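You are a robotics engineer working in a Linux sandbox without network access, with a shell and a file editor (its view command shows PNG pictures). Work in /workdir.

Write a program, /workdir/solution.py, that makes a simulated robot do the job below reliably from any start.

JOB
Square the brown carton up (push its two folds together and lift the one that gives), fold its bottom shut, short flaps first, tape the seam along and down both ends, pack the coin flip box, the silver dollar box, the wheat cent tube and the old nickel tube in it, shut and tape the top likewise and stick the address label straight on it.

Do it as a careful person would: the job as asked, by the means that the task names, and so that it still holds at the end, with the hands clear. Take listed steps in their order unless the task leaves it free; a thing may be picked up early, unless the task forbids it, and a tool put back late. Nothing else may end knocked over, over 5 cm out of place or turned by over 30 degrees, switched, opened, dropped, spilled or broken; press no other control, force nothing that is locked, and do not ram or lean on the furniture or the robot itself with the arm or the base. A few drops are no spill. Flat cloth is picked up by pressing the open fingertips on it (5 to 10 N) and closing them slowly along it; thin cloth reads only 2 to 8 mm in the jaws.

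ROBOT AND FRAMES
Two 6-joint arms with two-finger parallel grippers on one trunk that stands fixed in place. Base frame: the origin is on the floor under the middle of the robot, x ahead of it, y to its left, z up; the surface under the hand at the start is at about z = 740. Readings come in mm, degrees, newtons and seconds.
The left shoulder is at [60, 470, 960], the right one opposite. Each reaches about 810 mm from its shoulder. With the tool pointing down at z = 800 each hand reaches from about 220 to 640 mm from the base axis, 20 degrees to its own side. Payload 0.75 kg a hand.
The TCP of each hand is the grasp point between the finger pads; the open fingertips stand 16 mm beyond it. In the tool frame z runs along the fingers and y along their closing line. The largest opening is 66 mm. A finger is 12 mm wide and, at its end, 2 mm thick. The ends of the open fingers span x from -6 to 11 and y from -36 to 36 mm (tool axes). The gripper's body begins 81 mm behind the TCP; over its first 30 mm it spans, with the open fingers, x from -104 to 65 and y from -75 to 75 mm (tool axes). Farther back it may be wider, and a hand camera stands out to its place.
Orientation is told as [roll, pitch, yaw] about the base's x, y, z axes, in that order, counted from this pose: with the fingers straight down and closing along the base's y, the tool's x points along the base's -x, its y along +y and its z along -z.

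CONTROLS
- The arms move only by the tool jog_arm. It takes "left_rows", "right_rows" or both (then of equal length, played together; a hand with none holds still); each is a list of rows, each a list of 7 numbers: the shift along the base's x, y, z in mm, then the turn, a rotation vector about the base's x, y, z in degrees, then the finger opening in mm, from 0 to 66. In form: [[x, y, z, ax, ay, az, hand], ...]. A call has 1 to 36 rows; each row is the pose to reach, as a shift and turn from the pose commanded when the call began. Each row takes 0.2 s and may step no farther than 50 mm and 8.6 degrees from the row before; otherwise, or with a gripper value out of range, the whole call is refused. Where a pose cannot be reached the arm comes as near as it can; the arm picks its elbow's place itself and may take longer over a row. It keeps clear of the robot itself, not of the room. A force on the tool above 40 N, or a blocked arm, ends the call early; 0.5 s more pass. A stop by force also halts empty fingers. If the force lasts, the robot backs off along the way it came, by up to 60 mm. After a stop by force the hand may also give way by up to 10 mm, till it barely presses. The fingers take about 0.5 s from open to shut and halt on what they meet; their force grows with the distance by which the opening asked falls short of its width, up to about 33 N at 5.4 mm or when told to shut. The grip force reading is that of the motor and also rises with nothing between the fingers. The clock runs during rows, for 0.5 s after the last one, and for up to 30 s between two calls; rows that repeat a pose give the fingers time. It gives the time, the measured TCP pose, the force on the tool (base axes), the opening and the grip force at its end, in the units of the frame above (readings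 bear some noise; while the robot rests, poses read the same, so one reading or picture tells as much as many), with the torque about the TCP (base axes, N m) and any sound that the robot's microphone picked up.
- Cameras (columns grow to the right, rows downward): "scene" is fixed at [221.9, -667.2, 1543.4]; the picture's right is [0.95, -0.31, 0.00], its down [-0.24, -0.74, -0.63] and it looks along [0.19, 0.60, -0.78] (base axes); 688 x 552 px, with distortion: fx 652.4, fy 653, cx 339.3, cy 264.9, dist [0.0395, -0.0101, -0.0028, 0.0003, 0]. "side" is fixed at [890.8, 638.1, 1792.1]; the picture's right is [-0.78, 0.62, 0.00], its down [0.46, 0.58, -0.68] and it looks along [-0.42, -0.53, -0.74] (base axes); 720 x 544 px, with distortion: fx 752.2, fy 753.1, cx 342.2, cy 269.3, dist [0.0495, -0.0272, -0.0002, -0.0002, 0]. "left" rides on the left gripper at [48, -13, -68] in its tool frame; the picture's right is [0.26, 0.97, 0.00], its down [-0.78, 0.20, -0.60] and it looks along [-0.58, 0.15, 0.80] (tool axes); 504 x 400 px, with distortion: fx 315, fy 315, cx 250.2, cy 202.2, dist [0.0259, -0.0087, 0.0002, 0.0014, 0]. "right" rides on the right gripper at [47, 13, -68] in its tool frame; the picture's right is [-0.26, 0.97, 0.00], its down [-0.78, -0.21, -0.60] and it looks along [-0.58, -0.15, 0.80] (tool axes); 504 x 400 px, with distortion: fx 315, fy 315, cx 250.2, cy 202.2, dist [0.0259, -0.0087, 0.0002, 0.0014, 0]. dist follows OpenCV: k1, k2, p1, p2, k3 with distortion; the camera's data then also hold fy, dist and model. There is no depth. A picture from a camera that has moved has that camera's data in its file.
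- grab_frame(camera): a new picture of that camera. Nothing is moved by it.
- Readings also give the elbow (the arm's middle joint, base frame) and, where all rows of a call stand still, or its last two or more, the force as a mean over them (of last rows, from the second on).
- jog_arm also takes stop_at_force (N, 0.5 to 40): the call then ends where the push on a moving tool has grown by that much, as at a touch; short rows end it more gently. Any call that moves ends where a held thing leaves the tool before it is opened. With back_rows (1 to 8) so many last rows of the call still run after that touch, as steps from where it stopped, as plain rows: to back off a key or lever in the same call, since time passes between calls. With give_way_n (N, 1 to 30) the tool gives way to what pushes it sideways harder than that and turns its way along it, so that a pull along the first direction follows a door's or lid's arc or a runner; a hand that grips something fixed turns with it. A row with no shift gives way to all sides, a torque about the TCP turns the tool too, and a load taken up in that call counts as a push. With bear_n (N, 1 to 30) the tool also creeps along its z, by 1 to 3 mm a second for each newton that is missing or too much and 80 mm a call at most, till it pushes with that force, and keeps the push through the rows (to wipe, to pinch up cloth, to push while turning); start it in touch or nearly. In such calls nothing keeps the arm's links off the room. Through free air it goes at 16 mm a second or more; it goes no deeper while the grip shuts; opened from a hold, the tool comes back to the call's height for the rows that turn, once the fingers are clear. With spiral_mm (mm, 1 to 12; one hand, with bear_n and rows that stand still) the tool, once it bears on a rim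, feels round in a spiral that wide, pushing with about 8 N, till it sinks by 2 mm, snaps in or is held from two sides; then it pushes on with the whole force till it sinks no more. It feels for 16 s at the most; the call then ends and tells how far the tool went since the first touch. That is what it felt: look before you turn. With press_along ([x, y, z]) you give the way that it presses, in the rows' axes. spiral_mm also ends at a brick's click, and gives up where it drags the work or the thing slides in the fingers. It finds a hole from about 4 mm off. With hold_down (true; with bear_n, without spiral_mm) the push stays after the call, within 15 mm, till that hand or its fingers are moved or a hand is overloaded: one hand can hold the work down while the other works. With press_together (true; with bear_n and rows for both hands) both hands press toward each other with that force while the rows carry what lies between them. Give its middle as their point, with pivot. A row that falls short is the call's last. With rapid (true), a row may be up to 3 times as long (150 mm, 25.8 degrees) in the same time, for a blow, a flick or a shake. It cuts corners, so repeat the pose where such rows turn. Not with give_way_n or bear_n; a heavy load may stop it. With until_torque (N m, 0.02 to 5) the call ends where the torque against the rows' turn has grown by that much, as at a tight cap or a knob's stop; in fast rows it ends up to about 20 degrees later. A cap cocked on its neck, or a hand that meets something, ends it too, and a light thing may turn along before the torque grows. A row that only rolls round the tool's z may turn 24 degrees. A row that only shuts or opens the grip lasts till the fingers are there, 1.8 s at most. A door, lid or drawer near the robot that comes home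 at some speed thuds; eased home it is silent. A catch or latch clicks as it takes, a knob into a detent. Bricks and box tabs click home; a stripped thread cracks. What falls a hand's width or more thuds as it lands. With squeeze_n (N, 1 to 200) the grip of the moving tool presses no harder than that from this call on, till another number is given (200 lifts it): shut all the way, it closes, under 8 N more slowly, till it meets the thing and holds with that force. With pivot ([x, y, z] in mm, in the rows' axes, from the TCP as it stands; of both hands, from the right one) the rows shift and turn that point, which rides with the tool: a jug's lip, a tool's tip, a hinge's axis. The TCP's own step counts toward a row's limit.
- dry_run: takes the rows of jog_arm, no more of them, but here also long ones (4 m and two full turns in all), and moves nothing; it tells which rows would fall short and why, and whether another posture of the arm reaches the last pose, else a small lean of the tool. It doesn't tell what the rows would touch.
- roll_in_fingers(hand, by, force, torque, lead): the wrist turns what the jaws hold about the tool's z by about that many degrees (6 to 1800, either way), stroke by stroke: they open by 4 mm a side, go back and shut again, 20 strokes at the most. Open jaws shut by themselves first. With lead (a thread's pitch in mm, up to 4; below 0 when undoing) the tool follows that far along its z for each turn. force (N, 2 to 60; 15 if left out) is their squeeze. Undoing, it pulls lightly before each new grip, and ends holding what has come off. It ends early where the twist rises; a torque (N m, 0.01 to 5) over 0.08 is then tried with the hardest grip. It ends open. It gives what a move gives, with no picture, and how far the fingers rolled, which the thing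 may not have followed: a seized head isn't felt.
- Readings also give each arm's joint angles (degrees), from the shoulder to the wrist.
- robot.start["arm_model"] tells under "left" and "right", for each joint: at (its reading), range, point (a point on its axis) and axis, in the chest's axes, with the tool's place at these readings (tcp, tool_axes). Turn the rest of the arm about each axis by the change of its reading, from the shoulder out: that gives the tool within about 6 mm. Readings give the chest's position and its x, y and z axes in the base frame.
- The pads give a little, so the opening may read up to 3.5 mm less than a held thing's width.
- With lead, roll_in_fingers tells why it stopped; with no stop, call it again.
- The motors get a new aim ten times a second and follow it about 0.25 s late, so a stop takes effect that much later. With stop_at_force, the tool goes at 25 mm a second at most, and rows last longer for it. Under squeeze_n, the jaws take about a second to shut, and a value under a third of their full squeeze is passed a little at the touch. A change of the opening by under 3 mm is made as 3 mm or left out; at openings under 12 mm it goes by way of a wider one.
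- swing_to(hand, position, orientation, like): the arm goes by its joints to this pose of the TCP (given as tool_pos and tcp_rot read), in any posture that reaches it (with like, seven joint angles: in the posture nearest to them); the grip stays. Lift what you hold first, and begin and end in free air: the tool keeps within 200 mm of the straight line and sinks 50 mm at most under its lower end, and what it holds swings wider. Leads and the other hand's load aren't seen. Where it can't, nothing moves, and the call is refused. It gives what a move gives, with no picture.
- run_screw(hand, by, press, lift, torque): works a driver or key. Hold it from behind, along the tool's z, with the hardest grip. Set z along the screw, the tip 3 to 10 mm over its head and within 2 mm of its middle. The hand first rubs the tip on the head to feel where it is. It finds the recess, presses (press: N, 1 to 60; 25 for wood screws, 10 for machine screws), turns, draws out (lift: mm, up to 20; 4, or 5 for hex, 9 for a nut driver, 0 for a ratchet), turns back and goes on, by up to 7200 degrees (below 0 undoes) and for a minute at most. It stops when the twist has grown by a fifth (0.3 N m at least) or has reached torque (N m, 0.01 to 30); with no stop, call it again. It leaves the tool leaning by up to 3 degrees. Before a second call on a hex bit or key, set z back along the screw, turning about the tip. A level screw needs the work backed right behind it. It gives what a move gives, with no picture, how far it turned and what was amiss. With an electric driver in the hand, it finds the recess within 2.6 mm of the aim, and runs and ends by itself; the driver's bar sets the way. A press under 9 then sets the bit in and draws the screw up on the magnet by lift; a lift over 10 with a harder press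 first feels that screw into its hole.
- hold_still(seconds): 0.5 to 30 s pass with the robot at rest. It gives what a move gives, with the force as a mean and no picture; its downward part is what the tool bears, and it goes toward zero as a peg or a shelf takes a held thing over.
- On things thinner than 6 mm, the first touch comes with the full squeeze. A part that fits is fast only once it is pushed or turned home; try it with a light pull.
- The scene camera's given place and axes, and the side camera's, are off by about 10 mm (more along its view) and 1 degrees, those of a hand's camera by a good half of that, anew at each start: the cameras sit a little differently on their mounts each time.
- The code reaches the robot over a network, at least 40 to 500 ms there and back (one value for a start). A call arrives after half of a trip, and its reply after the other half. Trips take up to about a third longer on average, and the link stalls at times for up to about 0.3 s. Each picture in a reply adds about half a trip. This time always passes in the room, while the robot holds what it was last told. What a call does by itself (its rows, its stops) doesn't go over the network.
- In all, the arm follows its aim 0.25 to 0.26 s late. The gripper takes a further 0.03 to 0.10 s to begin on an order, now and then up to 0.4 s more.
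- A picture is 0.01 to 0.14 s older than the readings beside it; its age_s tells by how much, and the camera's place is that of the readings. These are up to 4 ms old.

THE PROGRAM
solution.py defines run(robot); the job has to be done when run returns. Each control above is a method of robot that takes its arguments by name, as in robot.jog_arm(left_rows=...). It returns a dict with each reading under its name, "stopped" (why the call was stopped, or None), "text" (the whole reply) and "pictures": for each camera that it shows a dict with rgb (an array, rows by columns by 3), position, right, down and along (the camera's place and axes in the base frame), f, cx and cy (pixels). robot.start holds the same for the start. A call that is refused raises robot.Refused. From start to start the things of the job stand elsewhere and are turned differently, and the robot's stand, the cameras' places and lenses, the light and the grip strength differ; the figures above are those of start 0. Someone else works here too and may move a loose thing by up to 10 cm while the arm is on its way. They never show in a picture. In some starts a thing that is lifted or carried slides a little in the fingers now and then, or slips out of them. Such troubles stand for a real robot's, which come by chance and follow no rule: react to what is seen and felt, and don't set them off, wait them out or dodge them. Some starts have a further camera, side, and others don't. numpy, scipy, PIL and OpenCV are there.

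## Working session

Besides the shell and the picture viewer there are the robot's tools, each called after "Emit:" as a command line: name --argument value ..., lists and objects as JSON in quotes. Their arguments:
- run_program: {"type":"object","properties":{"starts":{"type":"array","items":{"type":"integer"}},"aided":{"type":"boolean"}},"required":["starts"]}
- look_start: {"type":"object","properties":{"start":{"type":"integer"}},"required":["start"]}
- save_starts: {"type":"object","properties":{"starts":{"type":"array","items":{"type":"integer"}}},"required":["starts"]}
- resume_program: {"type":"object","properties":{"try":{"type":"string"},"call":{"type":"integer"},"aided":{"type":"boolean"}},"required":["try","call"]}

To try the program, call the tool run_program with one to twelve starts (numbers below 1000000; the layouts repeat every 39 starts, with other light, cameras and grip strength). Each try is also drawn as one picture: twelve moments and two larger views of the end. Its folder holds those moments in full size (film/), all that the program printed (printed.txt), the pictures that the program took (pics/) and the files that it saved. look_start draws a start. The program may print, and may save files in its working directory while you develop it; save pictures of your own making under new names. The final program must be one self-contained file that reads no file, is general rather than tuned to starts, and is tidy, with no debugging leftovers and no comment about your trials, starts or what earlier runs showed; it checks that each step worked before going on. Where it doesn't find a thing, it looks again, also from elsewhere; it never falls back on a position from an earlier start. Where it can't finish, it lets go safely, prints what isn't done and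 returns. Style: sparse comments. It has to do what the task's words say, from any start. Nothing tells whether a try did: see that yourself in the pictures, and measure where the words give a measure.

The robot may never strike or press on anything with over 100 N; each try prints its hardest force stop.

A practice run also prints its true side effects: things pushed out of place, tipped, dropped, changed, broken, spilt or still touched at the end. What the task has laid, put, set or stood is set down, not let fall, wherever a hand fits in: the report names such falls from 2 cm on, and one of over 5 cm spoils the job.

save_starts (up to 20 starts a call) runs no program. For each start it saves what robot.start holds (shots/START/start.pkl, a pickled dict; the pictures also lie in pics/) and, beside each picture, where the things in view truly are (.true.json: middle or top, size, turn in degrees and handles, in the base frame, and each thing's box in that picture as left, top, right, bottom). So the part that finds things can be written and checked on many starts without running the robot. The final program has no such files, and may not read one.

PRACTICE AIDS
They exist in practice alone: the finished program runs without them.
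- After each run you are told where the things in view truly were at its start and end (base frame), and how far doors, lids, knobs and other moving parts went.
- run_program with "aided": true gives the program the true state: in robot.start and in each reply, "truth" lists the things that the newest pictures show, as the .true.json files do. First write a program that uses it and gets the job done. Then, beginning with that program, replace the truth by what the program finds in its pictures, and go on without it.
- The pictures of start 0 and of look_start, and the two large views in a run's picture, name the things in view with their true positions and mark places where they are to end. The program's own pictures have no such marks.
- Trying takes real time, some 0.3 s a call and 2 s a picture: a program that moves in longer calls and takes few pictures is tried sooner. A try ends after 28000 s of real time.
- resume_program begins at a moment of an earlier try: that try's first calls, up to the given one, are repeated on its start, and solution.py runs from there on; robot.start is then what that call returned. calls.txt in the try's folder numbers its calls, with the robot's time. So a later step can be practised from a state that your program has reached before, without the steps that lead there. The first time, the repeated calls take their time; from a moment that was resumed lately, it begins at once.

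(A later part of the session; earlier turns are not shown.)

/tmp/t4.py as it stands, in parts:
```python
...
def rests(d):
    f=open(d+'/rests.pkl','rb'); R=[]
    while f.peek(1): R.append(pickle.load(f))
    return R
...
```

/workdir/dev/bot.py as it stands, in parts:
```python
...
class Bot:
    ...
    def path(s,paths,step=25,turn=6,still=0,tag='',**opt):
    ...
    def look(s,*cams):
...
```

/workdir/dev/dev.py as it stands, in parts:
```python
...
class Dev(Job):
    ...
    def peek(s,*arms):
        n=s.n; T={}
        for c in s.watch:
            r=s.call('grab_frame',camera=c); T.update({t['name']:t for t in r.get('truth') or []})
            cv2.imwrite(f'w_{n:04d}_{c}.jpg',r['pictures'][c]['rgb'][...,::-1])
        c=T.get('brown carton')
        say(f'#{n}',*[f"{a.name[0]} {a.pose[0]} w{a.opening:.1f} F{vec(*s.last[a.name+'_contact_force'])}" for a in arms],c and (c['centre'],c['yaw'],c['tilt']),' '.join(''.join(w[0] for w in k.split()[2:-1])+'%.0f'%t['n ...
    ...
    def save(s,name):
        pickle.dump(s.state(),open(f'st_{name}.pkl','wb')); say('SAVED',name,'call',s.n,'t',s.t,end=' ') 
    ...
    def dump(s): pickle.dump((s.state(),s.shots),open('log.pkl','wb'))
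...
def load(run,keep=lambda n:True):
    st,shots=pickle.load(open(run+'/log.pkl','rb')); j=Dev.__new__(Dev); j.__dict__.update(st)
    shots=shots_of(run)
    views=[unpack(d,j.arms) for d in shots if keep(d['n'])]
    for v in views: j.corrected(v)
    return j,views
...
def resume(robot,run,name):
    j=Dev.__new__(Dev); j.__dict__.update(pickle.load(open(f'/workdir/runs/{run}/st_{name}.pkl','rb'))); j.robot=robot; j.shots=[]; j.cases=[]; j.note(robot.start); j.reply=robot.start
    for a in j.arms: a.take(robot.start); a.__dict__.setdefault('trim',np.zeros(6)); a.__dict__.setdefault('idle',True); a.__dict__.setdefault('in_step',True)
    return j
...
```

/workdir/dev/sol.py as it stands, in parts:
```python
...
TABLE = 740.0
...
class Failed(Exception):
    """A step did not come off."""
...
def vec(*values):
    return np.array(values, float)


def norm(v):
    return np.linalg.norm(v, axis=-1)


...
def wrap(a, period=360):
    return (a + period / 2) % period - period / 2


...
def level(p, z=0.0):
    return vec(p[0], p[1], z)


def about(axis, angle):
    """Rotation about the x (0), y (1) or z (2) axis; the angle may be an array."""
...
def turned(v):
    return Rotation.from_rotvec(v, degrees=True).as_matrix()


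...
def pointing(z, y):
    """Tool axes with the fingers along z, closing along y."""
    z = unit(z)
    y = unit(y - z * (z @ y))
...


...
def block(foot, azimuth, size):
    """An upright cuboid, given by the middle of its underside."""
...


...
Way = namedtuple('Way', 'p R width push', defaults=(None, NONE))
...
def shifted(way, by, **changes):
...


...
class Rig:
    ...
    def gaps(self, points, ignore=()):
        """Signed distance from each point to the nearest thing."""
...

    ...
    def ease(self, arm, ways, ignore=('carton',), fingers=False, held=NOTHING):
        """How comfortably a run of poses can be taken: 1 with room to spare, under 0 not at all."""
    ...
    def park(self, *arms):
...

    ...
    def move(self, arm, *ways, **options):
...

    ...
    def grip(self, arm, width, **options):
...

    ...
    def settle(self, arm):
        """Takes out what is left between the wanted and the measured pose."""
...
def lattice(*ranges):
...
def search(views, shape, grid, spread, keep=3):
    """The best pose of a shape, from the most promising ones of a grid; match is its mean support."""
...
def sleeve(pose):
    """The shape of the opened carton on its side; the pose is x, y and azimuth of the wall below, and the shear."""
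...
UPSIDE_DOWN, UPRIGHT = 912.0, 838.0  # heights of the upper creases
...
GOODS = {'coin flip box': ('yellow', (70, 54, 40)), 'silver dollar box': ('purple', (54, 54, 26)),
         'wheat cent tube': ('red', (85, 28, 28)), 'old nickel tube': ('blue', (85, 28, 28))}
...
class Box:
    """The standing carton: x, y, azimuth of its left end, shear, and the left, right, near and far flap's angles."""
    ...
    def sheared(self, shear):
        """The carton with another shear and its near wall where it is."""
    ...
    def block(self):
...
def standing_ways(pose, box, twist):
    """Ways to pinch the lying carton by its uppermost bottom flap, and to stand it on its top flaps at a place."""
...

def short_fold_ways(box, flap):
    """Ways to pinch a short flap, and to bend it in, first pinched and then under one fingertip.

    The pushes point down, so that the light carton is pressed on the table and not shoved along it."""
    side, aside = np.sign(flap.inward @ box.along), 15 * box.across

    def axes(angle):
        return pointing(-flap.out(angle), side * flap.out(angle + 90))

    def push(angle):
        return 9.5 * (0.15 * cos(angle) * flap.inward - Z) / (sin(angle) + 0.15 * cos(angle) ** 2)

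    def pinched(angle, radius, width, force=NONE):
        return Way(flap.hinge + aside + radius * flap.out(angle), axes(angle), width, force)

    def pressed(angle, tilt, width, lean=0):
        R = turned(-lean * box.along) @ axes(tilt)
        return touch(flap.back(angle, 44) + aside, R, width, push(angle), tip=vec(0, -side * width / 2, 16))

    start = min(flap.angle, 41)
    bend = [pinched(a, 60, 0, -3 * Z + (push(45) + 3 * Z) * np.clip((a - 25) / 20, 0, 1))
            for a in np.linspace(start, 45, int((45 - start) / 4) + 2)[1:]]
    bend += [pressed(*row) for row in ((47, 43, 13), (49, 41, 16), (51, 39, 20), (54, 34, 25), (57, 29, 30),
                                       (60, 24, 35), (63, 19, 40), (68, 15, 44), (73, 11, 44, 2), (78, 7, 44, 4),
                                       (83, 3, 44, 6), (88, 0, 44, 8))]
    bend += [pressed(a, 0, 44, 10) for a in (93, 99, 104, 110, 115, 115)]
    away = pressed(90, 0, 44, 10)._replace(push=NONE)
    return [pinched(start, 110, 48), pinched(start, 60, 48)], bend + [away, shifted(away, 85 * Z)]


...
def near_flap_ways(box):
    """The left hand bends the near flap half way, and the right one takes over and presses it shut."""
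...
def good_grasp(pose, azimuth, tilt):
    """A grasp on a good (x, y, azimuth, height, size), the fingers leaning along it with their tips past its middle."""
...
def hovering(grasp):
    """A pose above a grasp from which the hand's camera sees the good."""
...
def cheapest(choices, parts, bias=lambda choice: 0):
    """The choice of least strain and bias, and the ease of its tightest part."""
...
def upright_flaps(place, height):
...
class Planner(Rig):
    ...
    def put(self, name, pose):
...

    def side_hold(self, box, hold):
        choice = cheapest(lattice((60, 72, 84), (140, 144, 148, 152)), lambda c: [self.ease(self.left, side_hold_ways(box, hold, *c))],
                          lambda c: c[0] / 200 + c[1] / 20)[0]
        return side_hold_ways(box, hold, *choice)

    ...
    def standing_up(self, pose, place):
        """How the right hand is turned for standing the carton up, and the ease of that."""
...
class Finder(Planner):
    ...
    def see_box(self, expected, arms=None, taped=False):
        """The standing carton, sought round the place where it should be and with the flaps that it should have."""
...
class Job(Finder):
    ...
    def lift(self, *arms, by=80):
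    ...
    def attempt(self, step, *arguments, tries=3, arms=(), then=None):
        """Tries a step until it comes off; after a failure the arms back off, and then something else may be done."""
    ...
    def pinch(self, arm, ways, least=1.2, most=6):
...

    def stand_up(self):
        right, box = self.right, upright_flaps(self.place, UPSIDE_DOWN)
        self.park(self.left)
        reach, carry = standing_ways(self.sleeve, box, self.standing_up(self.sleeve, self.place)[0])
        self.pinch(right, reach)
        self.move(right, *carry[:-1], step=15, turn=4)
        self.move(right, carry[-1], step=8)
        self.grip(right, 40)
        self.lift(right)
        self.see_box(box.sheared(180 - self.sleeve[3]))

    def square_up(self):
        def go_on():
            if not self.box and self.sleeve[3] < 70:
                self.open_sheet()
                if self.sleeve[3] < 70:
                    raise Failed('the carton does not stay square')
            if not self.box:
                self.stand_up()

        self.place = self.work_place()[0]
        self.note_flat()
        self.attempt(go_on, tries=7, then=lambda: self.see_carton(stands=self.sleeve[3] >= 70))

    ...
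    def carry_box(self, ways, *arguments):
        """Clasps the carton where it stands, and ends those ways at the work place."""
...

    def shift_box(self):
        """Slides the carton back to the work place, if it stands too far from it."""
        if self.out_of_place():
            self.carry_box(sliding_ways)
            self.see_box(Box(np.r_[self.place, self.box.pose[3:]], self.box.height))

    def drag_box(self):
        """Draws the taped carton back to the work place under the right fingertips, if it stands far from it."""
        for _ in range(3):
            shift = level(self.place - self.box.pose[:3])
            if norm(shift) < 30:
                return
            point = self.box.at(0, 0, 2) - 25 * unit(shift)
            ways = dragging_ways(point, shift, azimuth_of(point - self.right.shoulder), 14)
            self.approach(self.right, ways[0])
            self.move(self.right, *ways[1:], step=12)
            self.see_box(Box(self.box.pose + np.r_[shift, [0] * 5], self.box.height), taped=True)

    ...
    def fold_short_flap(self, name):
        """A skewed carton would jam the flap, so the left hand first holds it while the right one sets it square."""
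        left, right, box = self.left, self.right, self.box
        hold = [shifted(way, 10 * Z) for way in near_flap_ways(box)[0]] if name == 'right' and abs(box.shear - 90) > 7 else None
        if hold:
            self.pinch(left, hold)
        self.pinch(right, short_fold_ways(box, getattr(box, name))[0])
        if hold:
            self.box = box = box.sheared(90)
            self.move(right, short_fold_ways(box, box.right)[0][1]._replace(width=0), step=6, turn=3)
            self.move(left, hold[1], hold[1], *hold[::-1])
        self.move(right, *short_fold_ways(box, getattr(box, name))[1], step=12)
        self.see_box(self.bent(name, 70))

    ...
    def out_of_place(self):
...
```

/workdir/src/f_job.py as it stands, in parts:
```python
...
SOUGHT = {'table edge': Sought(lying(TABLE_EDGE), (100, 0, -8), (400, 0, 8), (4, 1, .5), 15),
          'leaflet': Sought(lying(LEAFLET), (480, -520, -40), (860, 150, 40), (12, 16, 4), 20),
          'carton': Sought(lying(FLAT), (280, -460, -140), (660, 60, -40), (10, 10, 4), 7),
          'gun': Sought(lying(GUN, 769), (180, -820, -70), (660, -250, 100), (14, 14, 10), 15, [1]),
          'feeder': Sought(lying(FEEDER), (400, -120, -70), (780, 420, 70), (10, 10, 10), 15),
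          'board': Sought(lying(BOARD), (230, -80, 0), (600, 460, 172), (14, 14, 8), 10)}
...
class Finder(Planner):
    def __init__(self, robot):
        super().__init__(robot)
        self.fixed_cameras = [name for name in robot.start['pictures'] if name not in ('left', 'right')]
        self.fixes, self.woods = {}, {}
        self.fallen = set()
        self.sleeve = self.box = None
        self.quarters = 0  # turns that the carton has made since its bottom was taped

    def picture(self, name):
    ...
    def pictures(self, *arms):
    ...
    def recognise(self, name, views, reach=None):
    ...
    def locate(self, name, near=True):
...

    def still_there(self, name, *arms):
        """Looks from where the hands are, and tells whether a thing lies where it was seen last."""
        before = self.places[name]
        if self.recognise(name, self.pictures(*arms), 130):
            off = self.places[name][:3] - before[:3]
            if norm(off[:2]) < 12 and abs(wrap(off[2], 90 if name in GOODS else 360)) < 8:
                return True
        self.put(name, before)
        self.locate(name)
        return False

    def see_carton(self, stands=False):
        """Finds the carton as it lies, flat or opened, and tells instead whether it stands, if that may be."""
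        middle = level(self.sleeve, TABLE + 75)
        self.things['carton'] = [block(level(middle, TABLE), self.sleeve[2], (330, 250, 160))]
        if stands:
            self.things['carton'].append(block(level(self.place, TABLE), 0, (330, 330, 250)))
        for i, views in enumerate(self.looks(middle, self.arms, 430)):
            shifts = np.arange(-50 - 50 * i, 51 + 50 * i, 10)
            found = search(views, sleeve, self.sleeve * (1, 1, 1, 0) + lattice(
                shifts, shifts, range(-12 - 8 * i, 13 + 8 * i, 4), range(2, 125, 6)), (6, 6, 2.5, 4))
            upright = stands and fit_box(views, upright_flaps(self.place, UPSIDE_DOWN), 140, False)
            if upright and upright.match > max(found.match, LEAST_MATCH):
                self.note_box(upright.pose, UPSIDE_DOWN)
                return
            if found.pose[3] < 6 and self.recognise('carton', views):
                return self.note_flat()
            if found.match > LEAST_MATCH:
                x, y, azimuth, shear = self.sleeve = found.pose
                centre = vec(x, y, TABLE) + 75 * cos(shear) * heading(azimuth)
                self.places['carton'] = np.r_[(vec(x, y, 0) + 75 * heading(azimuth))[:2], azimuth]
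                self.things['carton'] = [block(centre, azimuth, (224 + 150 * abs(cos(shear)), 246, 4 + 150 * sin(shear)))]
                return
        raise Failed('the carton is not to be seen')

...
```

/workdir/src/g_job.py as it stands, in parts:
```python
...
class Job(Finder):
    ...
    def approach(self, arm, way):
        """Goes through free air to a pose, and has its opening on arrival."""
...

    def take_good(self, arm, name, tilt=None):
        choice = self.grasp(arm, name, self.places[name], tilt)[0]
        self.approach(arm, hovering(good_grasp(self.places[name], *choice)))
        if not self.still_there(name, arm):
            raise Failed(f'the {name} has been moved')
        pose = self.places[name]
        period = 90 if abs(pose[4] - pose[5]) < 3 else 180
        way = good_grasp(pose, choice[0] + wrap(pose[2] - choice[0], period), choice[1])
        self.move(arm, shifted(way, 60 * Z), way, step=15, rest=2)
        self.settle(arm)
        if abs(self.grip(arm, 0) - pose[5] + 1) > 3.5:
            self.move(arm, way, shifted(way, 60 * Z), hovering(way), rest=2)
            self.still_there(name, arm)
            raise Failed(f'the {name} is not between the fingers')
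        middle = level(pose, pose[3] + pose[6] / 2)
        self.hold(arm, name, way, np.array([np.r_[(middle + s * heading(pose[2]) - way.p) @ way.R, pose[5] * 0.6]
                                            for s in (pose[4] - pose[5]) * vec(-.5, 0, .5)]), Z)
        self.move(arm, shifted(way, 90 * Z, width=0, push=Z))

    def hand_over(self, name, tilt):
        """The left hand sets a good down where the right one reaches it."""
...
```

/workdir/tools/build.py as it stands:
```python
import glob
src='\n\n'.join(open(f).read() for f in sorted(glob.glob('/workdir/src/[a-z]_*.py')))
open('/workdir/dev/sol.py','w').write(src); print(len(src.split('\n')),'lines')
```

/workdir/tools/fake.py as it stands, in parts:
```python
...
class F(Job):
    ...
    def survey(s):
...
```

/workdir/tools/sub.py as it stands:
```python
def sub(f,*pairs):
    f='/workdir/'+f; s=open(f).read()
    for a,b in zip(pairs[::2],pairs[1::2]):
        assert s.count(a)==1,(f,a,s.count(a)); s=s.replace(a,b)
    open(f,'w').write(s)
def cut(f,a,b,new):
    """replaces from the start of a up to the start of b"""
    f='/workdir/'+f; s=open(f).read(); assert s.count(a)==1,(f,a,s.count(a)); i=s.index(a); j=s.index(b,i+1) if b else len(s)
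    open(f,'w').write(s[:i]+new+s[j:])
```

```bash
cd /workdir && cat tools/fake.py tools/fakeall.sh; python3 tools/shots.py 113_start161 238 258 268
```

```text
"""runs the job's logic without the simulator: the arms go where they are told, and things are where they should be"""
import sys,inspect,traceback; sys.path.insert(0,'/workdir/dev')
import os; os.chdir('/tmp')
from dev import *
import sol
L=pickle.load(open('/workdir/dev/layouts.pkl','rb'))
class F(Job):
    def __init__(s,n,seed=0):
        super().__init__(Fake(n)); s.n=n; s.rows={}; s.pics=0; s.calls=0; s.rng=np.random.default_rng(seed+n); s.log=[]; s.tight={}
    def where(s):
        return [f.function for f in inspect.stack(0) if f.filename.endswith('sol.py')]
    def call(s,control,**k):
        s.calls+=1; w=s.where()
        key='look' if 'view_from' in w else 'park' if 'park' in w else 'travel' if 'travel' in w else 'work'
        s.rows[key]=s.rows.get(key,0)+len(k.get('left_rows') or k.get('right_rows') or ())*.2+.7
        if 'rows' in ''.join(k): s.heard+='rip '*4
        return dict(stopped=None,text='')
    def check(s,reply,arms): pass
    def play(s,steps,rest=0,**k):
        w=s.where()
        for a,run in steps.items():
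            q=np.array([r[0] for r in run])
            ig=('table',) if 'travel' in w else ('table','carton','board')+('gun','feeder')*('open_sheet' not in w)+tuple(GOODS)*('take_good' in w or 'set_down' in w)
            if 'carton' in s.things or 1:
                r=s.room(a,q,a.width,ig,alone=True).min(); o=s.apart(a,q).min() if len(steps)==1 else 99
                name=next((f for f in w if f not in('play','move','move_both','travel','approach','grip','lift','settle')),'park')
                if r<-3:
                    name+='>'+min((k for k in s.things if k not in ig),key=lambda k:s.room(a,q,a.width,[x for x in s.things if x!=k],alone=True).min())[:7]
                pass
                if r<-3: s.tight[name+'.'+a.name[0]+'T'*('travel' in w)]=min(round(r),s.tight.get(name+'.'+a.name[0]+'T'*('travel' in w),0))
                if o<0: s.tight[name+'.arms']=min(round(o),s.tight.get(name+'.arms',0))
        super().play(steps,rest,**k)
        for a in steps: a.read=a.goal-a.offset; a.opening=a.width
    def swing(s,a,q): super().swing(a,q); a.read=a.goal
    def grip(s,a,width,**k):
        super().grip(a,width,**k); f=inspect.stack(0)[1]
        if width==0: a.opening={'pinch':2.4,'take_gun':22}.get(f.function) or f.frame.f_locals['pose'][5]-1
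        return a.opening
    def picture(s,name): s.pics+=1
    def survey(s):
        for k,v in L[s.n].items():
            if k=='carton': v=np.r_[(level(v)+75*heading(v[2]))[:2],v[2]]
            s.put('table edge' if k=='edge' else k,np.r_[v,GOODS[k][1]] if k in GOODS else np.r_[v,1] if k=='gun' else v)
        for a in s.arms: a.read=a.goal=PARKED[a.name]; a.rest_here()
    def recognise(s,name,views,reach=None):
        if name=='carton' and 'locate' in s.where(): s.put(name,s.squaring_place(s.places[name],s.place)[0])
        s.put(name,s.places[name]); return True
    def squaring(s,pose,leans=None): r=super().squaring(pose,leans); s.lean=(np.array(r[0])-(pose[2],0,0)).round(),round(float(r[1]),2); return r
    def see_gun(s): s.pics+=2; return Found(vec(-6,50),1,40)
    def see_roll(s):
        next(s.looks(level(s.box.rim,TABLE+100),s.arms,420)); s.quarters=2; s.note_box(np.r_[s.place+s.rng.normal(size=3)*(5,5,3),90,0,0,0,0],UPRIGHT)
    def seen_inside(s,name):
        assert s.view_from(s.right,s.box.at(0,0,-90),dip=80); return True
    def take_good(s,arm,name,tilt=None):
        c,e=s.grasp(arm,name,s.places[name],tilt); s.log.append(f'{name[:4]}.{arm.name[0]}{tilt or ""}'+f'={e:.2f}'*bool(e<.5)); super().take_good(arm,name,tilt)
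    def handover_place(s,name,tilt):
        r=super().handover_place(name,tilt); s.log.append(f'{name[:4]}.ho{r[1]:.2f}') if r[1]<.5 and 'hand_over' in s.where() else 0; return r
    def label_on_feeder(s): s.pics+=3; return False
    def see_label(s): s.see_box(s.box,taped=True); return vec(0,-24,0)
    def tape_shares(s):
        s.see_box(shut(s.box),taped=True); b=s.box; p=b.at(-112,0,-12); a=s.right
        if not s.view_from(a,p,np.clip(wrap(b.azimuth-azimuth_of(p-a.shoulder)),-70,70),270,40): s.log.append('NOVIEW')
        P,R=a.way[:2]; s.log.append('cos%.2f'%(unit(P+R@vec(47,13,-68)-p)@-b.along))
        return 1,1,1
def fit_box(views,e,reach,taped):
    w=J.where(); pose=e.pose.copy()
    if 'stand_up' in w or 'flip' in w: pose[:3]+=J.rng.normal(size=3)*(5,5,3)
    return Found(pose,1,25)
sol.fit_box=fit_box
sol.search=lambda views,shape,grid,*a,**k: Found(np.r_[J.sleeve[:3],88],1,25)
for n in map(int,sys.argv[1:]) if sys.argv[1:] else range(39):
    J=F(n); sol.say=lambda *a,**k: J.log.append(' '.join(map(str,a))+' @'+'/'.join(f'{f.name}:{f.lineno}' for f in traceback.extract_tb(sys.exc_info()[2])[1:3] or traceback.extract_tb(sys.exc_info()[2]))) if 'TROUBLE' in a[0] else 0; t=time.time(); end='ok'
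    try:
        if os.environ.get('PACK'): J.survey(); J.place=J.work_place()[0]; J.lean=0; J.note_box(upright_flaps(J.place,UPRIGHT).pose,UPRIGHT); J.pack()
        for w,step in J.steps()*(not os.environ.get('PACK')): step()
    except Failed as e: end=f'FAILED {w}: {e}'
    except Exception: end=traceback.format_exc()
    print(n,end,round(sum(J.rows.values())),J.place,J.twist,J.lean,J.tight,*dict.fromkeys(J.log),flush=True)
cd /workdir; python3 tools/build.py >/dev/null; export OMP_NUM_THREADS=1
python3 tools/fake.py $(seq 0 2 38) > /tmp/f0.txt 2>&1 & python3 tools/fake.py $(seq 1 2 38) > /tmp/f1.txt 2>&1; wait; cat /tmp/f0.txt /tmp/f1.txt | grep -E "^[0-9]" | sort -n | tr -d "'" | cut -c1-330
```

```bash
cd /workdir && cat > /tmp/t9.py <<'E'
import sys,os; sys.argv=sys.argv[:1]+['0'][:0]
src=open('/workdir/tools/fake.py').read().split('for n in map(int')[0]; exec(src)
for n in range(39):
    J=F(n); J.survey(); f=J.places['feeder']; foot=level(f,TABLE); T=about(2,f[2])
    J.things={'label':[block(foot+T@vec(-40,0,73),f[2],(36,76,3))],'body':[block(foot+T@vec(31.5,0,0),f[2],(107,120,75))]}
    out=[]
    for name in GOODS:
        pose=J.places[name]
        best=None
        for az in pose[2]+np.arange(0,360,90 if 'dollar' in name else 180):
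            way=good_grasp(pose,az,0)
            pts=[]
            for s in(-1,1):
                for z in np.arange(-50,17,3.):
                    xs=[np.interp(z,[-50,-10,17],v) for v in((-31,-13,-7),(33,15,9))]; y=np.interp(z,[-50,-10,17],(23,9,3))
                    pts+=[(x,s*(way.width/2+y),z) for x in np.linspace(*xs,7)]
            P=way.p+np.array(pts)@way.R.T
            g=(round(J.gaps(P,['body']).min()),round(J.gaps(P,['label']).min()))
            if best is None or min(g)>min(best): best=g
        d=(level(pose)-level(f))@T
        if min(best)<10: out.append((name,best,d[:2].round(),round(wrap(pose[2]-f[2],180))))
    if out: print(n,out)
E
python3 /tmp/t9.py
```

```text
5 [('coin flip box', (-1, 26), array([-101.,  -41.]), 87)]
6 [('coin flip box', (6, 39), array([-120.,    2.]), 73)]
10 [('coin flip box', (5, 28), array([-108.,  -62.]), -64)]
17 [('coin flip box', (4, 19), array([-89., -86.]), -56)]
20 [('wheat cent tube', (-1, 22), array([-89.,  64.]), 89)]
```

View /workdir/v/a.jpg

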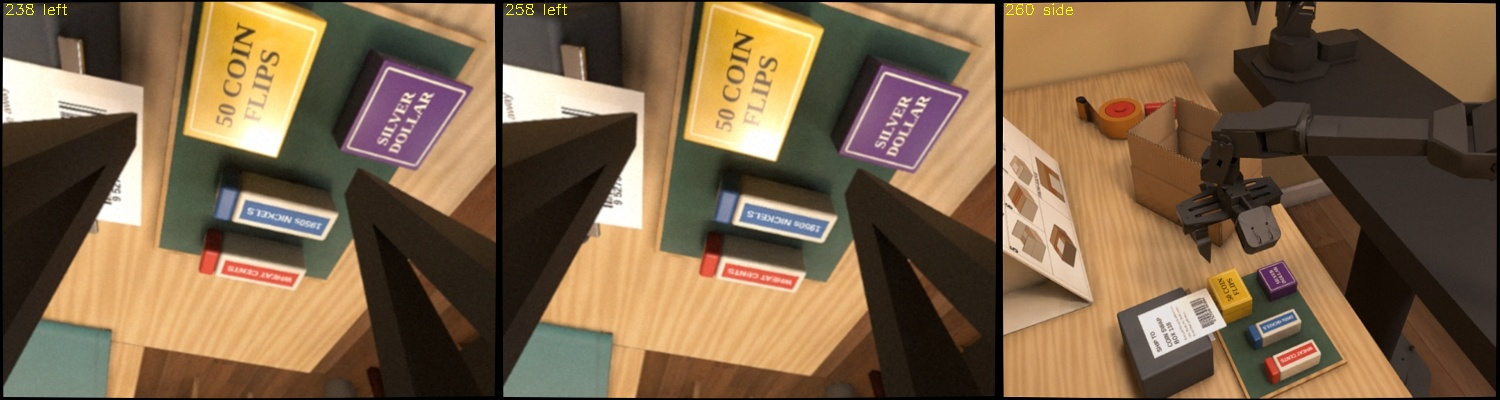

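```bash
cd /workdir && sed -n '240,243p;260,267p' runs/113_start161/calls.txt | tr '\n' ';'; ls runs/ | grep -E "start(5|44|83|122|20|59|98|137)$"; for r in $(ls -d runs/*start44 runs/*start137); do echo $r; grep -h "TROUBLE\|STOP" $r/out.txt | cut -c1-140 | head -5; done; python3 - <<'E'
from PIL import Image
im=Image.open('/workdir/runs/113_start161/film/04_628s.png'); print(im.size); im.resize((im.width*2,im.height*2),Image.BICUBIC).convert('RGB').save('/workdir/v/a.jpg')
E
```

```text
240 628.7 s grab_frame;241 633.1 s jog_arm;242 634.4 s jog_arm;243 636.1 s jog_arm;260 673.8 s grab_frame;261 677.7 s jog_arm;262 678.8 s jog_arm;263 679.8 s jog_arm;264 681.0 s jog_arm;265 682.5 s jog_arm;266 684.1 s jog_arm;267 693.9 s jog_arm;088_start44
089_start44
090_start44
106_start137
runs/088_start44
  TROUBLE go_on neither fold gives
  TROUBLE go_on neither fold gives
#218 STOP stopped in row 6 (right hand): the held thing left the tool; the commanded pose is now the measured one
#229 STOP stopped in row 6 (right hand): the held thing left the tool; the commanded pose is now the measured one
  TROUBLE present_gun the tape gun sits askew in the fingers
runs/089_start44
runs/090_start44
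runs/106_start137
#132 STOP stopped in row 8 (right hand): the held thing left the tool; the commanded pose is now the measured one
#143 STOP stopped in row 8 (right hand): the held thing left the tool; the commanded pose is now the measured one
  grip r 22.0 10.2N #185 STOP stopped in row 14 (right hand): the held thing left the tool; the commanded pose is now the measured one
  TROUBLE present_gun the load has slipped out of the fingers
  TROUBLE shut_long_flaps the flap is not between the fingers
(640, 400)
```

View /workdir/v/a.jpg

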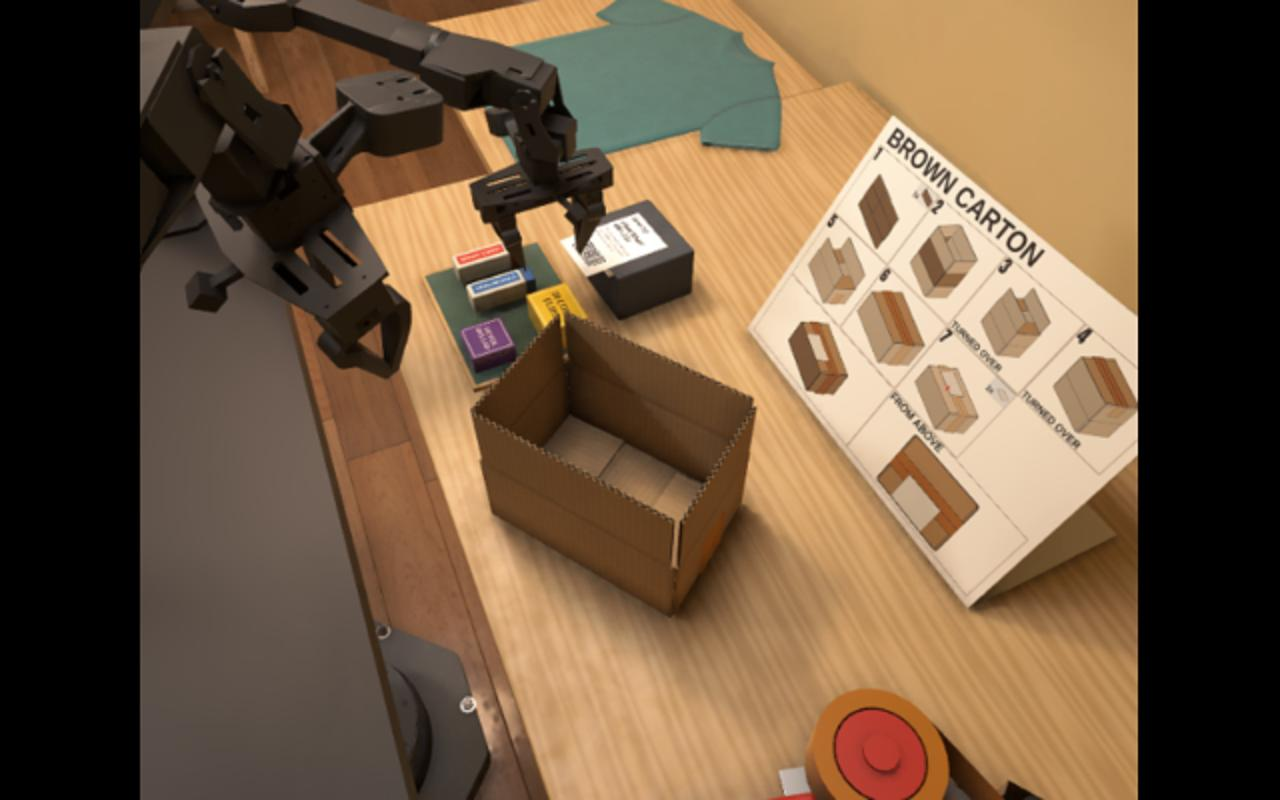

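```bash
cd /workdir && python3 - <<'E'
import sys; sys.path.insert(0,'tools')
from sub import *
cut('src/f_job.py','    def still_there(self','    def see_carton','''    def unmoved(self, name, before):
        off = self.places[name] - before
        return norm(off[:2]) < 12 and abs(wrap(off[2], 90 if name in GOODS else 360)) < 8 and not off[len(SOUGHT[name].step):].any()

    def still_there(self, name, *arms):
        """Looks from where the hands are, and tells whether a thing lies where it was seen last.

        If not, it is sought from elsewhere; found unmoved, it need not show in the next such look."""
        before, excused, self.confirmed = self.places[name], self.confirmed == name, None
        if (self.recognise(name, self.pictures(*arms), 130) or excused) and self.unmoved(name, before):
            return True
        self.put(name, before)
        self.locate(name)
        self.confirmed = name if self.unmoved(name, before) else None
        return False

    def look_closely(self, name, arm):
        """Corrects a good's place by what a hand sees from just above it."""
        before = self.places[name]
        if not (self.recognise(name, [self.picture(arm.name)], 12) and self.unmoved(name, before)):
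            self.put(name, before)

''')
sub('src/f_job.py',"""        self.sleeve = self.box = None
""","""        self.sleeve = self.box = self.confirmed = None
""")
cut('src/g_job.py','    def take_good(self','        middle = level(pose, pose[3] + pose[6] / 2)','''    def take_good(self, arm, name, tilt=None):
        def grasp():
            x, y = self.places[name][4:6]
            return good_grasp(self.places[name], azimuth + wrap(self.places[name][2] - azimuth, 90 if abs(x - y) < 3 else 180), tilt)

        azimuth, tilt = self.grasp(arm, name, self.places[name], tilt)[0]
        self.approach(arm, hovering(grasp()))
        if not self.still_there(name, arm):
            raise Failed(f'the {name} has been moved')
        self.move(arm, shifted(grasp(), 60 * Z), shifted(grasp(), 34 * Z), step=15, rest=2)
        self.look_closely(name, arm)
        pose, way = self.places[name], grasp()
        self.fallen.add(name)
        self.move(arm, *[shifted(way, 34 * Z)] * 2, way, step=8, rest=2)
        self.settle(arm)
        if abs(self.grip(arm, 0) - pose[5] + 1) > 3.5:
            self.move(arm, way, shifted(way, 60 * Z), hovering(way), rest=2)
            self.still_there(name, arm)
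            raise Failed(f'the {name} is not between the fingers')
''')
E
sed -n '/SAVED 1 /,$p' runs/113_start157/out.txt | cut -c1-200 | head -20; grep -B8 "SAVED 1 " runs/113_start157/out.txt | cut -c1-200;  grep "board\|tube\|coin flip\|dollar\|feeder\|leaflet" runs/113_start157/out.txt | head -8 | cut -c1-150
```

```text
SAVED 1 call 99 t 248.2 == 1 square_up done, real 217
#110 box [ 425.  -158.   128.1   95.4   -1.8   12.6   -1.5   -3.7] m22 true l0(-4,-4,0) r15(-0,-7,0) n-0(-3,-4,0) f-1(-1,-7,0)
#124 box [ 449.3 -174.4  156.9  113.3   -0.9    9.4   -1.    -4.2] m22 true l0(1,-4,0) r13(4,-7,0) n-0(2,-4,0) f-3(3,-6,0)
  TROUBLE shut_short_flaps the left arm cannot reach that far
#134 box [ 450.3 -174.5  157.2  113.1   -0.4   10.2   -1.1   -4. ] m22 true l0(0,-4,0) r13(3,-6,0) n-0(0,-4,0) f-3(3,-6,0)
#149 box [ 436.3 -173.3  167.5  115.2   -0.6    7.5   -1.9   -3.3] m20 true l0(1,-4,0) r10(4,-5,0) n-0(1,-3,0) f-2(4,-6,0)
  TROUBLE shut_short_flaps the left arm cannot reach that far
#159 box [ 436.3 -172.4  167.4  116.3   -0.7    6.1   -2.4   -4.1] m21 true l0(1,-3,0) r10(4,-4,0) n-0(3,-1,0) f-2(2,-6,0)
#174 box [ 438.4 -175.4  167.5  117.6   -1.6    5.4   -3.    -1.3] m20 true l0(0,-4,0) r9(3,-4,0) n-0(2,-2,0) f-2(2,-6,0)
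  TROUBLE shut_short_flaps the left arm cannot reach that far
#184 box [ 438.1 -174.4  167.3  117.5    0.1    4.7   -3.7   -1.8] m20 true l0(1,-3,0) r9(4,-3,0) n-0(3,-1,0) f-2(3,-5,0)
#199 box [ 439.7 -176.8  167.3  116.8   -3.1    5.2   -1.8   -3.5] m20 true l0(2,-5,0) r9(4,-5,0) n-0(1,-4,0) f-2(4,-6,0)
  TROUBLE shut_short_flaps the left arm cannot reach that far
ile "/workdir/dev/sol.py", line 2092, in shut_short_flaps
    (self.fold_short_flap if angle < 42 else self.crease_short_flap)(name)
    ~~~~~~~~~~~~~~~~~~~~~~~~~~~~~~~~~~~~~~~~~~~~~~~~~~~~~~~~~~~~~~~~^^^^^^
  File "/workdir/dev/sol.py", line 2062, in fold_short_flap
    self.pinch(left, hold)
    ~~~~~~~~~~^^^^^^^^^^^^
  File "/workdir/dev/sol.py", line 1920, in pinch
#48 old nickel tube [454.   52.6 166.  747.4  85.   28.   28. ] m39 err [-1.  -3.4 -1.  -0.6] 
SAVED 0 call 48 t 87.8 == 0 survey done, real 706
#53 carton [ 515.8 -313.9 -101.5] m23 err [-2.9 -4.3 -0.5] 
#60 carton [ 412.1 -282.5 -101.9] m23 err [-3.3 -3.1  0.1] 
#68 carton [ 411.9 -280.2 -102. ] m25 err [-3.5 -0.8 -0. ] 
  buckle [  45.   30. -105.] 4 real 2.9   opened [-17.4 -86.  122.5] [ 5.1  2.8 -1.6]
#82 sleeve [ 422.9 -223.2  -98.6   82.9] true m20 ([427.0, -221.0, 742.0], -98.0, 0) 84.0 96.0 84.0
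#99 box [ 450.3 -195.4  126.3   96.5   -0.9   -2.5   -1.6   -3.3] m22 true l0(-2,-4,0) r1(2,-6,0) n-0(3,-3,0) f0(-2,-7,0)
SAVED 1 call 99 t 248.2 == 1 square_up done, real 217
#48 leaflet [ 680.  -270.5   -5.9] m41 err [ -2.3 -10.8  -0.9] 
#48 feeder [661.3  80.9  -0.6] m41 err [ 0.3 -8.1 -0.6] 
#48 board [459.8  73.8  76.5] m32 err [-0.2 -3.2 -0.5] 
#48 coin flip box [431.3 143.7  76.2 748.7  70.   54.   40. ] m44 err [ 0.3 -4.3 -0.8  0.7] 
#48 silver dollar box [521.3 122.1 -13.7 747.2  54.   54.   26. ] m41 err [ 0.3 -4.9 -0.7 -0.8] 
#48 wheat cent tube [439.4  -5.1 167.  746.3  85.   28.   28. ] m21 err [-1.6 -3.1 -0.  -1.7] 
#48 old nickel tube [454.   52.6 166.  747.4  85.   28.   28. ] m39 err [-1.  -3.4 -1.  -0.6] 
```

```bash
cd /workdir && cat > tools/rr.py <<'E'
import sys,os,pickle,numpy as np; np.set_printoptions(precision=1,suppress=True,linewidth=170)
f=open('/workdir/runs/'+sys.argv[1]+'/rests.pkl','rb')
while f.peek(1):
    r=pickle.load(f)
    if int(sys.argv[2])<=r['n']<=int(sys.argv[3]): print(r['n'],r['arm'],'err',r['err'],'push',r['push'][:3],'goal',r['goal'])
E
python3 tools/rr.py 113_start157 99 122; python3 tools/shots.py 113_start157 96 98 99 107 109 110 121 123 124; grep -h "grip r 22\|grip [lr] [25][0-9]" runs/113_start157/out.txt | head -3; ls runs/113_start157/film; ls runs | grep -E "start(1|40|79|118)$"
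```

```text
100 right err [ 0.3 -0.7 -0.2] push [0. 0. 0.] goal [21.1 32.2 51.   2.5 97.2 -8.4]
101 right err [ 0.3  0.6 -0.6] push [0. 0. 0.] goal [21.1 32.2 51.   2.5 97.2 -8.4]
102 right err [-1.4  1.7 -1.4] push [0. 0. 0.] goal [21.4 31.6 61.5  2.4 87.3 -8.6]
103 right err [-1.7  1.4 -1.7] push [0. 0. 0.] goal [21.4 31.6 61.5  2.4 87.3 -8.6]
104 right err [ 1.5 -0.4 -0.4] push [0. 0. 0.] goal [29.6 23.1 80.   1.3 66.9 -0.6]
105 right err [-1.7 -1.6  0.4] push [0. 0. 0.] goal [29.6 21.4 70.4  1.2 78.3 -0.4]
107 right err [-0.4 -0.6 -0.2] push [0. 0. 0.] goal [53.5 -6.3 79.9 -8.4 96.4 38.7]
111 left err [2.5 0.3 0.3] push [0. 0. 0.] goal [-52.6  13.3  99.8 -68.8  27.   82.2]
112 left err [ 3.5  0.7 -0.7] push [0. 0. 0.] goal [-52.6  13.3  99.8 -68.8  27.   82.2]
113 right err [ 0.1 -2.5  1. ] push [0. 0. 0.] goal [   0.4   25.    81.6   60.4   84.  -105.7]
114 right err [ 1.  -1.9  0.2] push [0. 0. 0.] goal [   0.4   25.    81.6   60.4   84.  -105.7]
115 left err [ 2.2  3.6 -1.5] push [0. 0. 0.] goal [ -52.6   27.6  104.9 -108.4   26.5  126. ]
115 right err [-1.  -0.   0.6] push [0. 0. 0.] goal [   1.4   34.7   91.3   64.2   74.1 -122.9]
116 left err [ 0.8  1.2 -1. ] push [0. 0. 0.] goal [-52.2  18.4  93.7 -67.7  28.6  81.5]
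116 right err [-0.4  1.1 -0.7] push [0. 0. 0.] goal [  -4.    29.1   76.4   59.6   87.3 -106.4]
117 left err [1.2 1.  0.7] push [0. 0. 0.] goal [-52.2  17.6  93.3 -65.6  29.1  79.1]
117 right err [-0.8  1.2 -1.2] push [0. 0. 0.] goal [  -4.1   28.9   75.2   59.5   88.1 -105.2]
118 left err [-0.3  0.2  2.2] push [0. 0. 0.] goal [-52.2  17.6  93.3 -65.6  29.1  79.1]
118 right err [-1.   0.2  0.7] push [0. 0. 0.] goal [  -4.1   28.9   75.2   59.5   88.1 -105.2]
119 left err [ 1.1 -0.1 -0.2] push [0. 0. 0.] goal [-91.5  11.4  60.1  26.1  87.8 -49.9]
121 right err [ 1.6  0.4 -0.7] push [0. 0. 0.] goal [54.9 -6.4 80.  -8.4 96.3 38.7]
00_0s.png
01_19s.png
02_45s.png
03_85s.png
04_132s.png
05_168s.png
06_215s.png
07_267s.png
08_311s.png
09_410s.png
10_489s.png
11_536s.png
005_start1
067_start1
068_start1
069_start1
```

View /workdir/v/a.jpg

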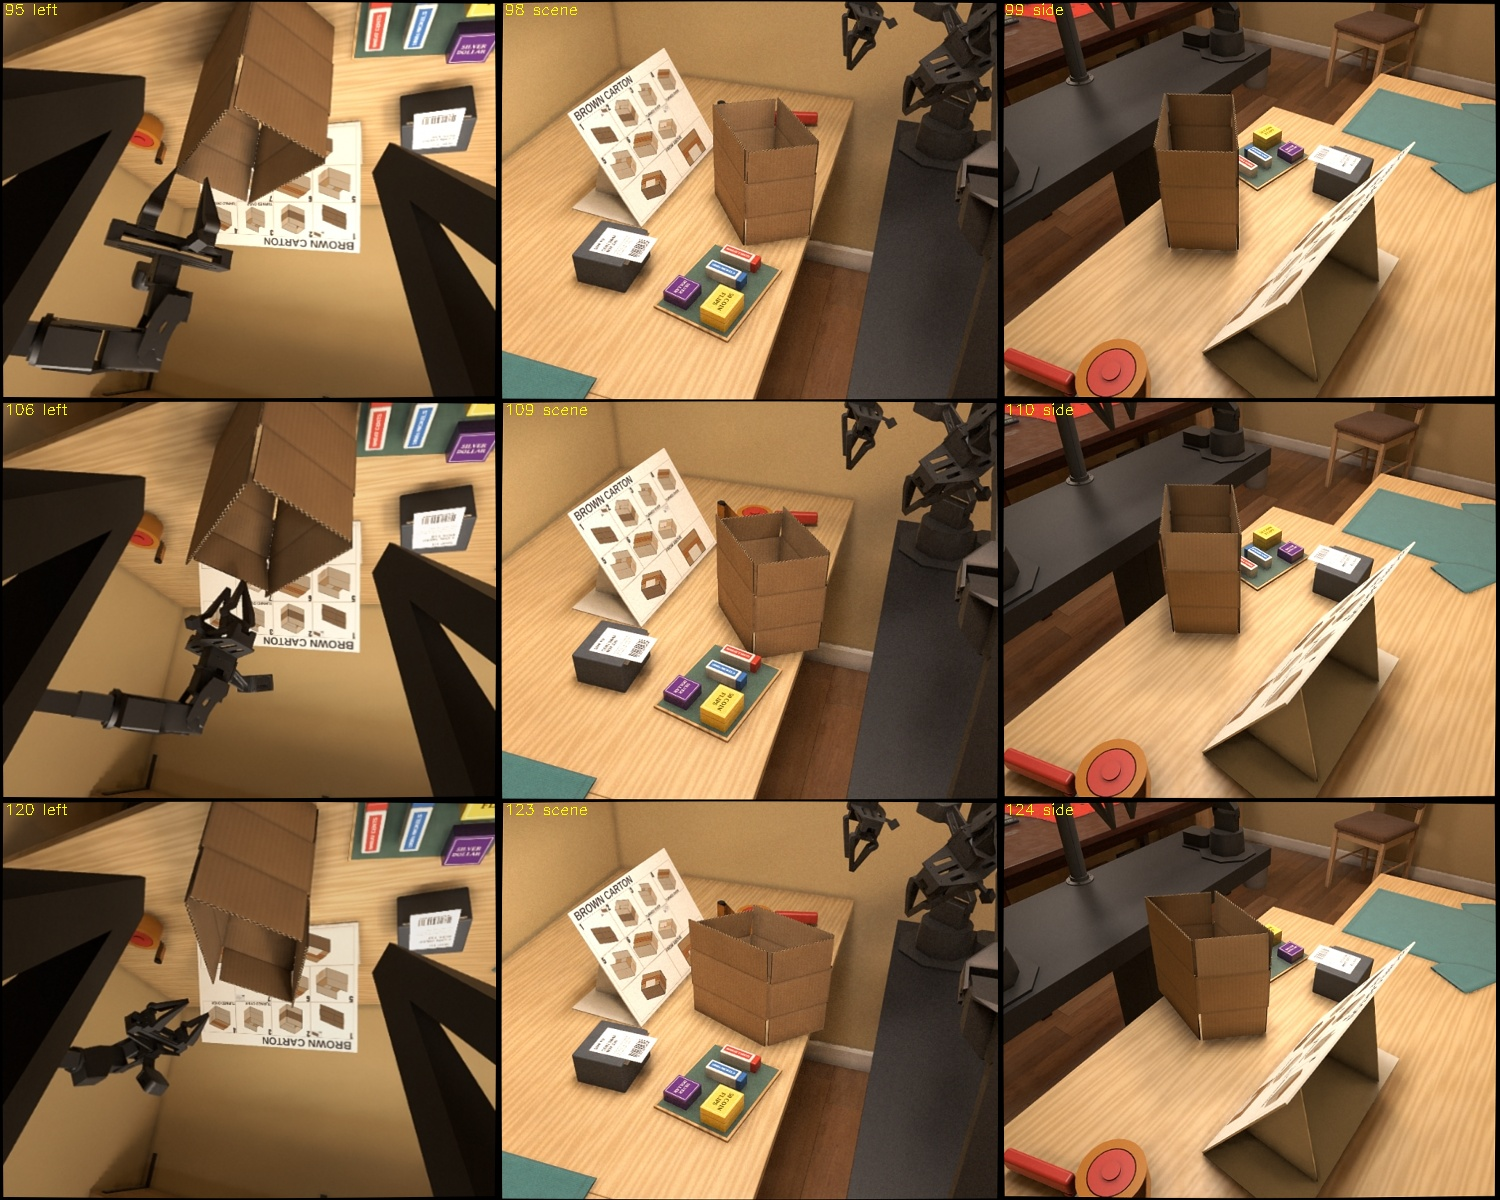

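```bash
cd /workdir && python3 - <<'E'
import glob,re,numpy as np
rows=[]
for f in sorted(glob.glob('runs/1[01]*/out.txt')+glob.glob('runs/09*/out.txt')):
    L=open(f).read().split('\n')
    B=[(i,int(m.group(1)),np.array(m.group(2).split(),float)) for i,l in enumerate(L) for m in [re.search(r'#(\d+) box \[([^\]]*)\]',l)] if m]
    s=[i for i,l in enumerate(L) if 'square_up done' in l]
    if not s: continue
    a=[b for b in B if b[0]<s[0]][-1:]; c=[b for b in B if b[0]>s[0]][:1]
    if a and c:
        a,c=a[0],c[0]; rows.append((a[2][3],f[5:-8],c[1]-a[1],c[2][3],c[2][5],np.hypot(*(c[2]-a[2])[:2]),(c[2]-a[2])[2]))
for r in sorted(rows): print('%.1f %s calls %d -> shear %.0f flap %.0f moved %.0f turned %.0f'%r)
E
```

```text
94.4 113_start152 calls 11 -> shear 92 flap 62 moved 6 turned -0
94.9 111_start144 calls 12 -> shear 92 flap 63 moved 8 turned -1
95.0 100_start87 calls 11 -> shear 93 flap 62 moved 6 turned -2
95.0 111_start146 calls 11 -> shear 92 flap 64 moved 9 turned -2
95.1 093_start42 calls 11 -> shear 92 flap 62 moved 6 turned -2
95.1 111_start140 calls 11 -> shear 93 flap 62 moved 8 turned -2
95.4 111_start147 calls 11 -> shear 92 flap 62 moved 6 turned -2
96.3 111_start145 calls 11 -> shear 92 flap 65 moved 9 turned -2
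96.3 113_start154 calls 11 -> shear 92 flap 63 moved 12 turned -3
96.5 113_start157 calls 11 -> shear 95 flap 13 moved 45 turned 2
96.6 113_start149 calls 11 -> shear 93 flap 64 moved 9 turned -2
96.9 106_start123 calls 12 -> shear 92 flap 65 moved 11 turned -4
96.9 111_start141 calls 11 -> shear 92 flap 63 moved 9 turned -2
97.1 100_start119 calls 20 -> shear 93 flap 63 moved 11 turned 1
97.1 113_start148 calls 19 -> shear 91 flap 62 moved 12 turned -0
97.4 113_start153 calls 19 -> shear 92 flap 61 moved 11 turned 0
97.6 111_start142 calls 19 -> shear 92 flap 60 moved 14 turned 0
97.7 111_start143 calls 20 -> shear 92 flap 61 moved 8 turned 0
98.2 111_start138 calls 22 -> shear 91 flap 64 moved 10 turned 0
98.3 100_start74 calls 19 -> shear 93 flap 63 moved 8 turned 0
98.4 106_start136 calls 19 -> shear 93 flap 62 moved 10 turned 0
98.5 091_start53 calls 21 -> shear 92 flap 63 moved 9 turned -0
98.8 106_start74 calls 20 -> shear 93 flap 65 moved 9 turned -1
98.8 113_start151 calls 21 -> shear 92 flap 63 moved 13 turned 1
99.0 100_start52 calls 21 -> shear 92 flap 63 moved 12 turned 0
99.0 106_start128 calls 20 -> shear 93 flap 64 moved 18 turned 0
99.0 106_start133 calls 19 -> shear 92 flap 63 moved 13 turned 0
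99.3 100_start120 calls 20 -> shear 93 flap 63 moved 14 turned 0
99.4 091_start47 calls 21 -> shear 93 flap 60 moved 14 turned 1
99.7 106_start137 calls 19 -> shear 92 flap 63 moved 10 turned -0
99.7 106_start77 calls 19 -> shear 93 flap 62 moved 15 turned 1
99.9 113_start150 calls 20 -> shear 92 flap 65 moved 18 turned 0
100.2 106_start100 calls 19 -> shear 92 flap 61 moved 16 turned -0
100.5 100_start100 calls 19 -> shear 93 flap 61 moved 17 turned 0
101.0 113_start161 calls 19 -> shear 94 flap 61 moved 16 turned 1
101.6 100_start56 calls 19 -> shear 92 flap 59 moved 17 turned 1
```

```bash
cd /workdir && python3 - <<'E'
import sys; sys.path.insert(0,'tools')
from sub import *
sub('src/d_ways.py','''def short_fold_ways(box, flap):''','''def lifting_ways(box, place, lean, side):
    """Ways to pinch the standing carton by its near flap, and to set it down again at a place."""
    here, there = (Way(b.near.hinge + 52 * Z, turned(lean * b.across) @ pointing(-Z, side * b.across), 44) for b in (box, place))
    return [shifted(here, 65 * Z), here], [shifted(way, 30 * Z, width=0, push=0.9 * Z) for way in (here, there)] + [there._replace(width=0)]


def short_fold_ways(box, flap):''')
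sub('src/e_plan.py','''    def side_hold(self''','''    def lifting(self, box, place):
        def ways(choice):
            return lifting_ways(box, upright_flaps(place, box.height), *choice)

        return ways(cheapest(lattice(range(-30, 31, 15), (-1, 1)), lambda c: [self.ease(self.right, sum(ways(c), []))],
                             lambda c: abs(c[0]) / 150)[0])

    def side_hold(self''')
cut('src/g_job.py','    def shift_box(self):','    def drag_box','''    def shift_box(self):
        """Brings the carton back to the work place if it stands too far from it; one with no flap down cannot be clasped."""
        if not self.out_of_place():
            return
        if self.box.height > UPRIGHT and max(self.box.pose[4:]) < 42:
            self.carry_by_flap(*self.lifting(self.box, self.place))
        else:
            self.carry_box(sliding_ways)
        self.see_box(Box(np.r_[self.place, self.box.pose[3:]], self.box.height))

''')
cut('src/g_job.py','    def stand_up(self):','    def square_up','''    def carry_by_flap(self, reach, carry):
        self.park(self.left)
        self.pinch(self.right, reach)
        self.move(self.right, *carry[:-1], step=15, turn=4)
        self.move(self.right, carry[-1], step=8)
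        self.grip(self.right, 40)
        self.lift(self.right)

    def stand_up(self):
        box = upright_flaps(self.place, UPSIDE_DOWN)
        self.carry_by_flap(*standing_ways(self.sleeve, box, self.standing_up(self.sleeve, self.place)[0]))
        self.see_box(box.sheared(180 - self.sleeve[3]))

''')
sub('src/g_job.py',"""        hold = [shifted(way, 10 * Z) for way in near_flap_ways(box)[0]] if name == 'right' and abs(box.shear - 90) > 7 else None
        if hold:
            self.pinch(left, hold)
        self.pinch(right, short_fold_ways(box, getattr(box, name))[0])
        if hold:
""","""        skewed = name == 'right' and box.height > UPRIGHT and abs(box.shear - 90) > 3.5
        hold = [shifted(way, 10 * Z) for way in near_flap_ways(box)[0]]
        if skewed:
            self.pinch(left, hold)
        self.pinch(right, short_fold_ways(box, getattr(box, name))[0])
        if skewed:
""")
E
sed -i 's/j.robot=robot; j.shots=\[\]/j.__dict__.setdefault("confirmed",None); j.robot=robot; j.shots=[]/' dev/dev.py
python3 tools/build.py; cat > solution.py <<'X'
import sys; sys.path.insert(0,'/workdir/dev')
from dev import *
import sol
def run(robot):
    j=resume(robot,'113_start157','1')
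    j.box=Box(j.box.pose,j.box.height)
    j.place=j.place+vec(-25,37,12); oo=j.out_of_place; j.out_of_place=lambda: True; j.shift_box()
    j.place=j.place-vec(-25,37,12); j.shift_box(); j.out_of_place=oo
    j.attempt(j.shut_short_flaps,tries=4,then=j.look_again); j.dump()
X
```

```text
2466 lines
```

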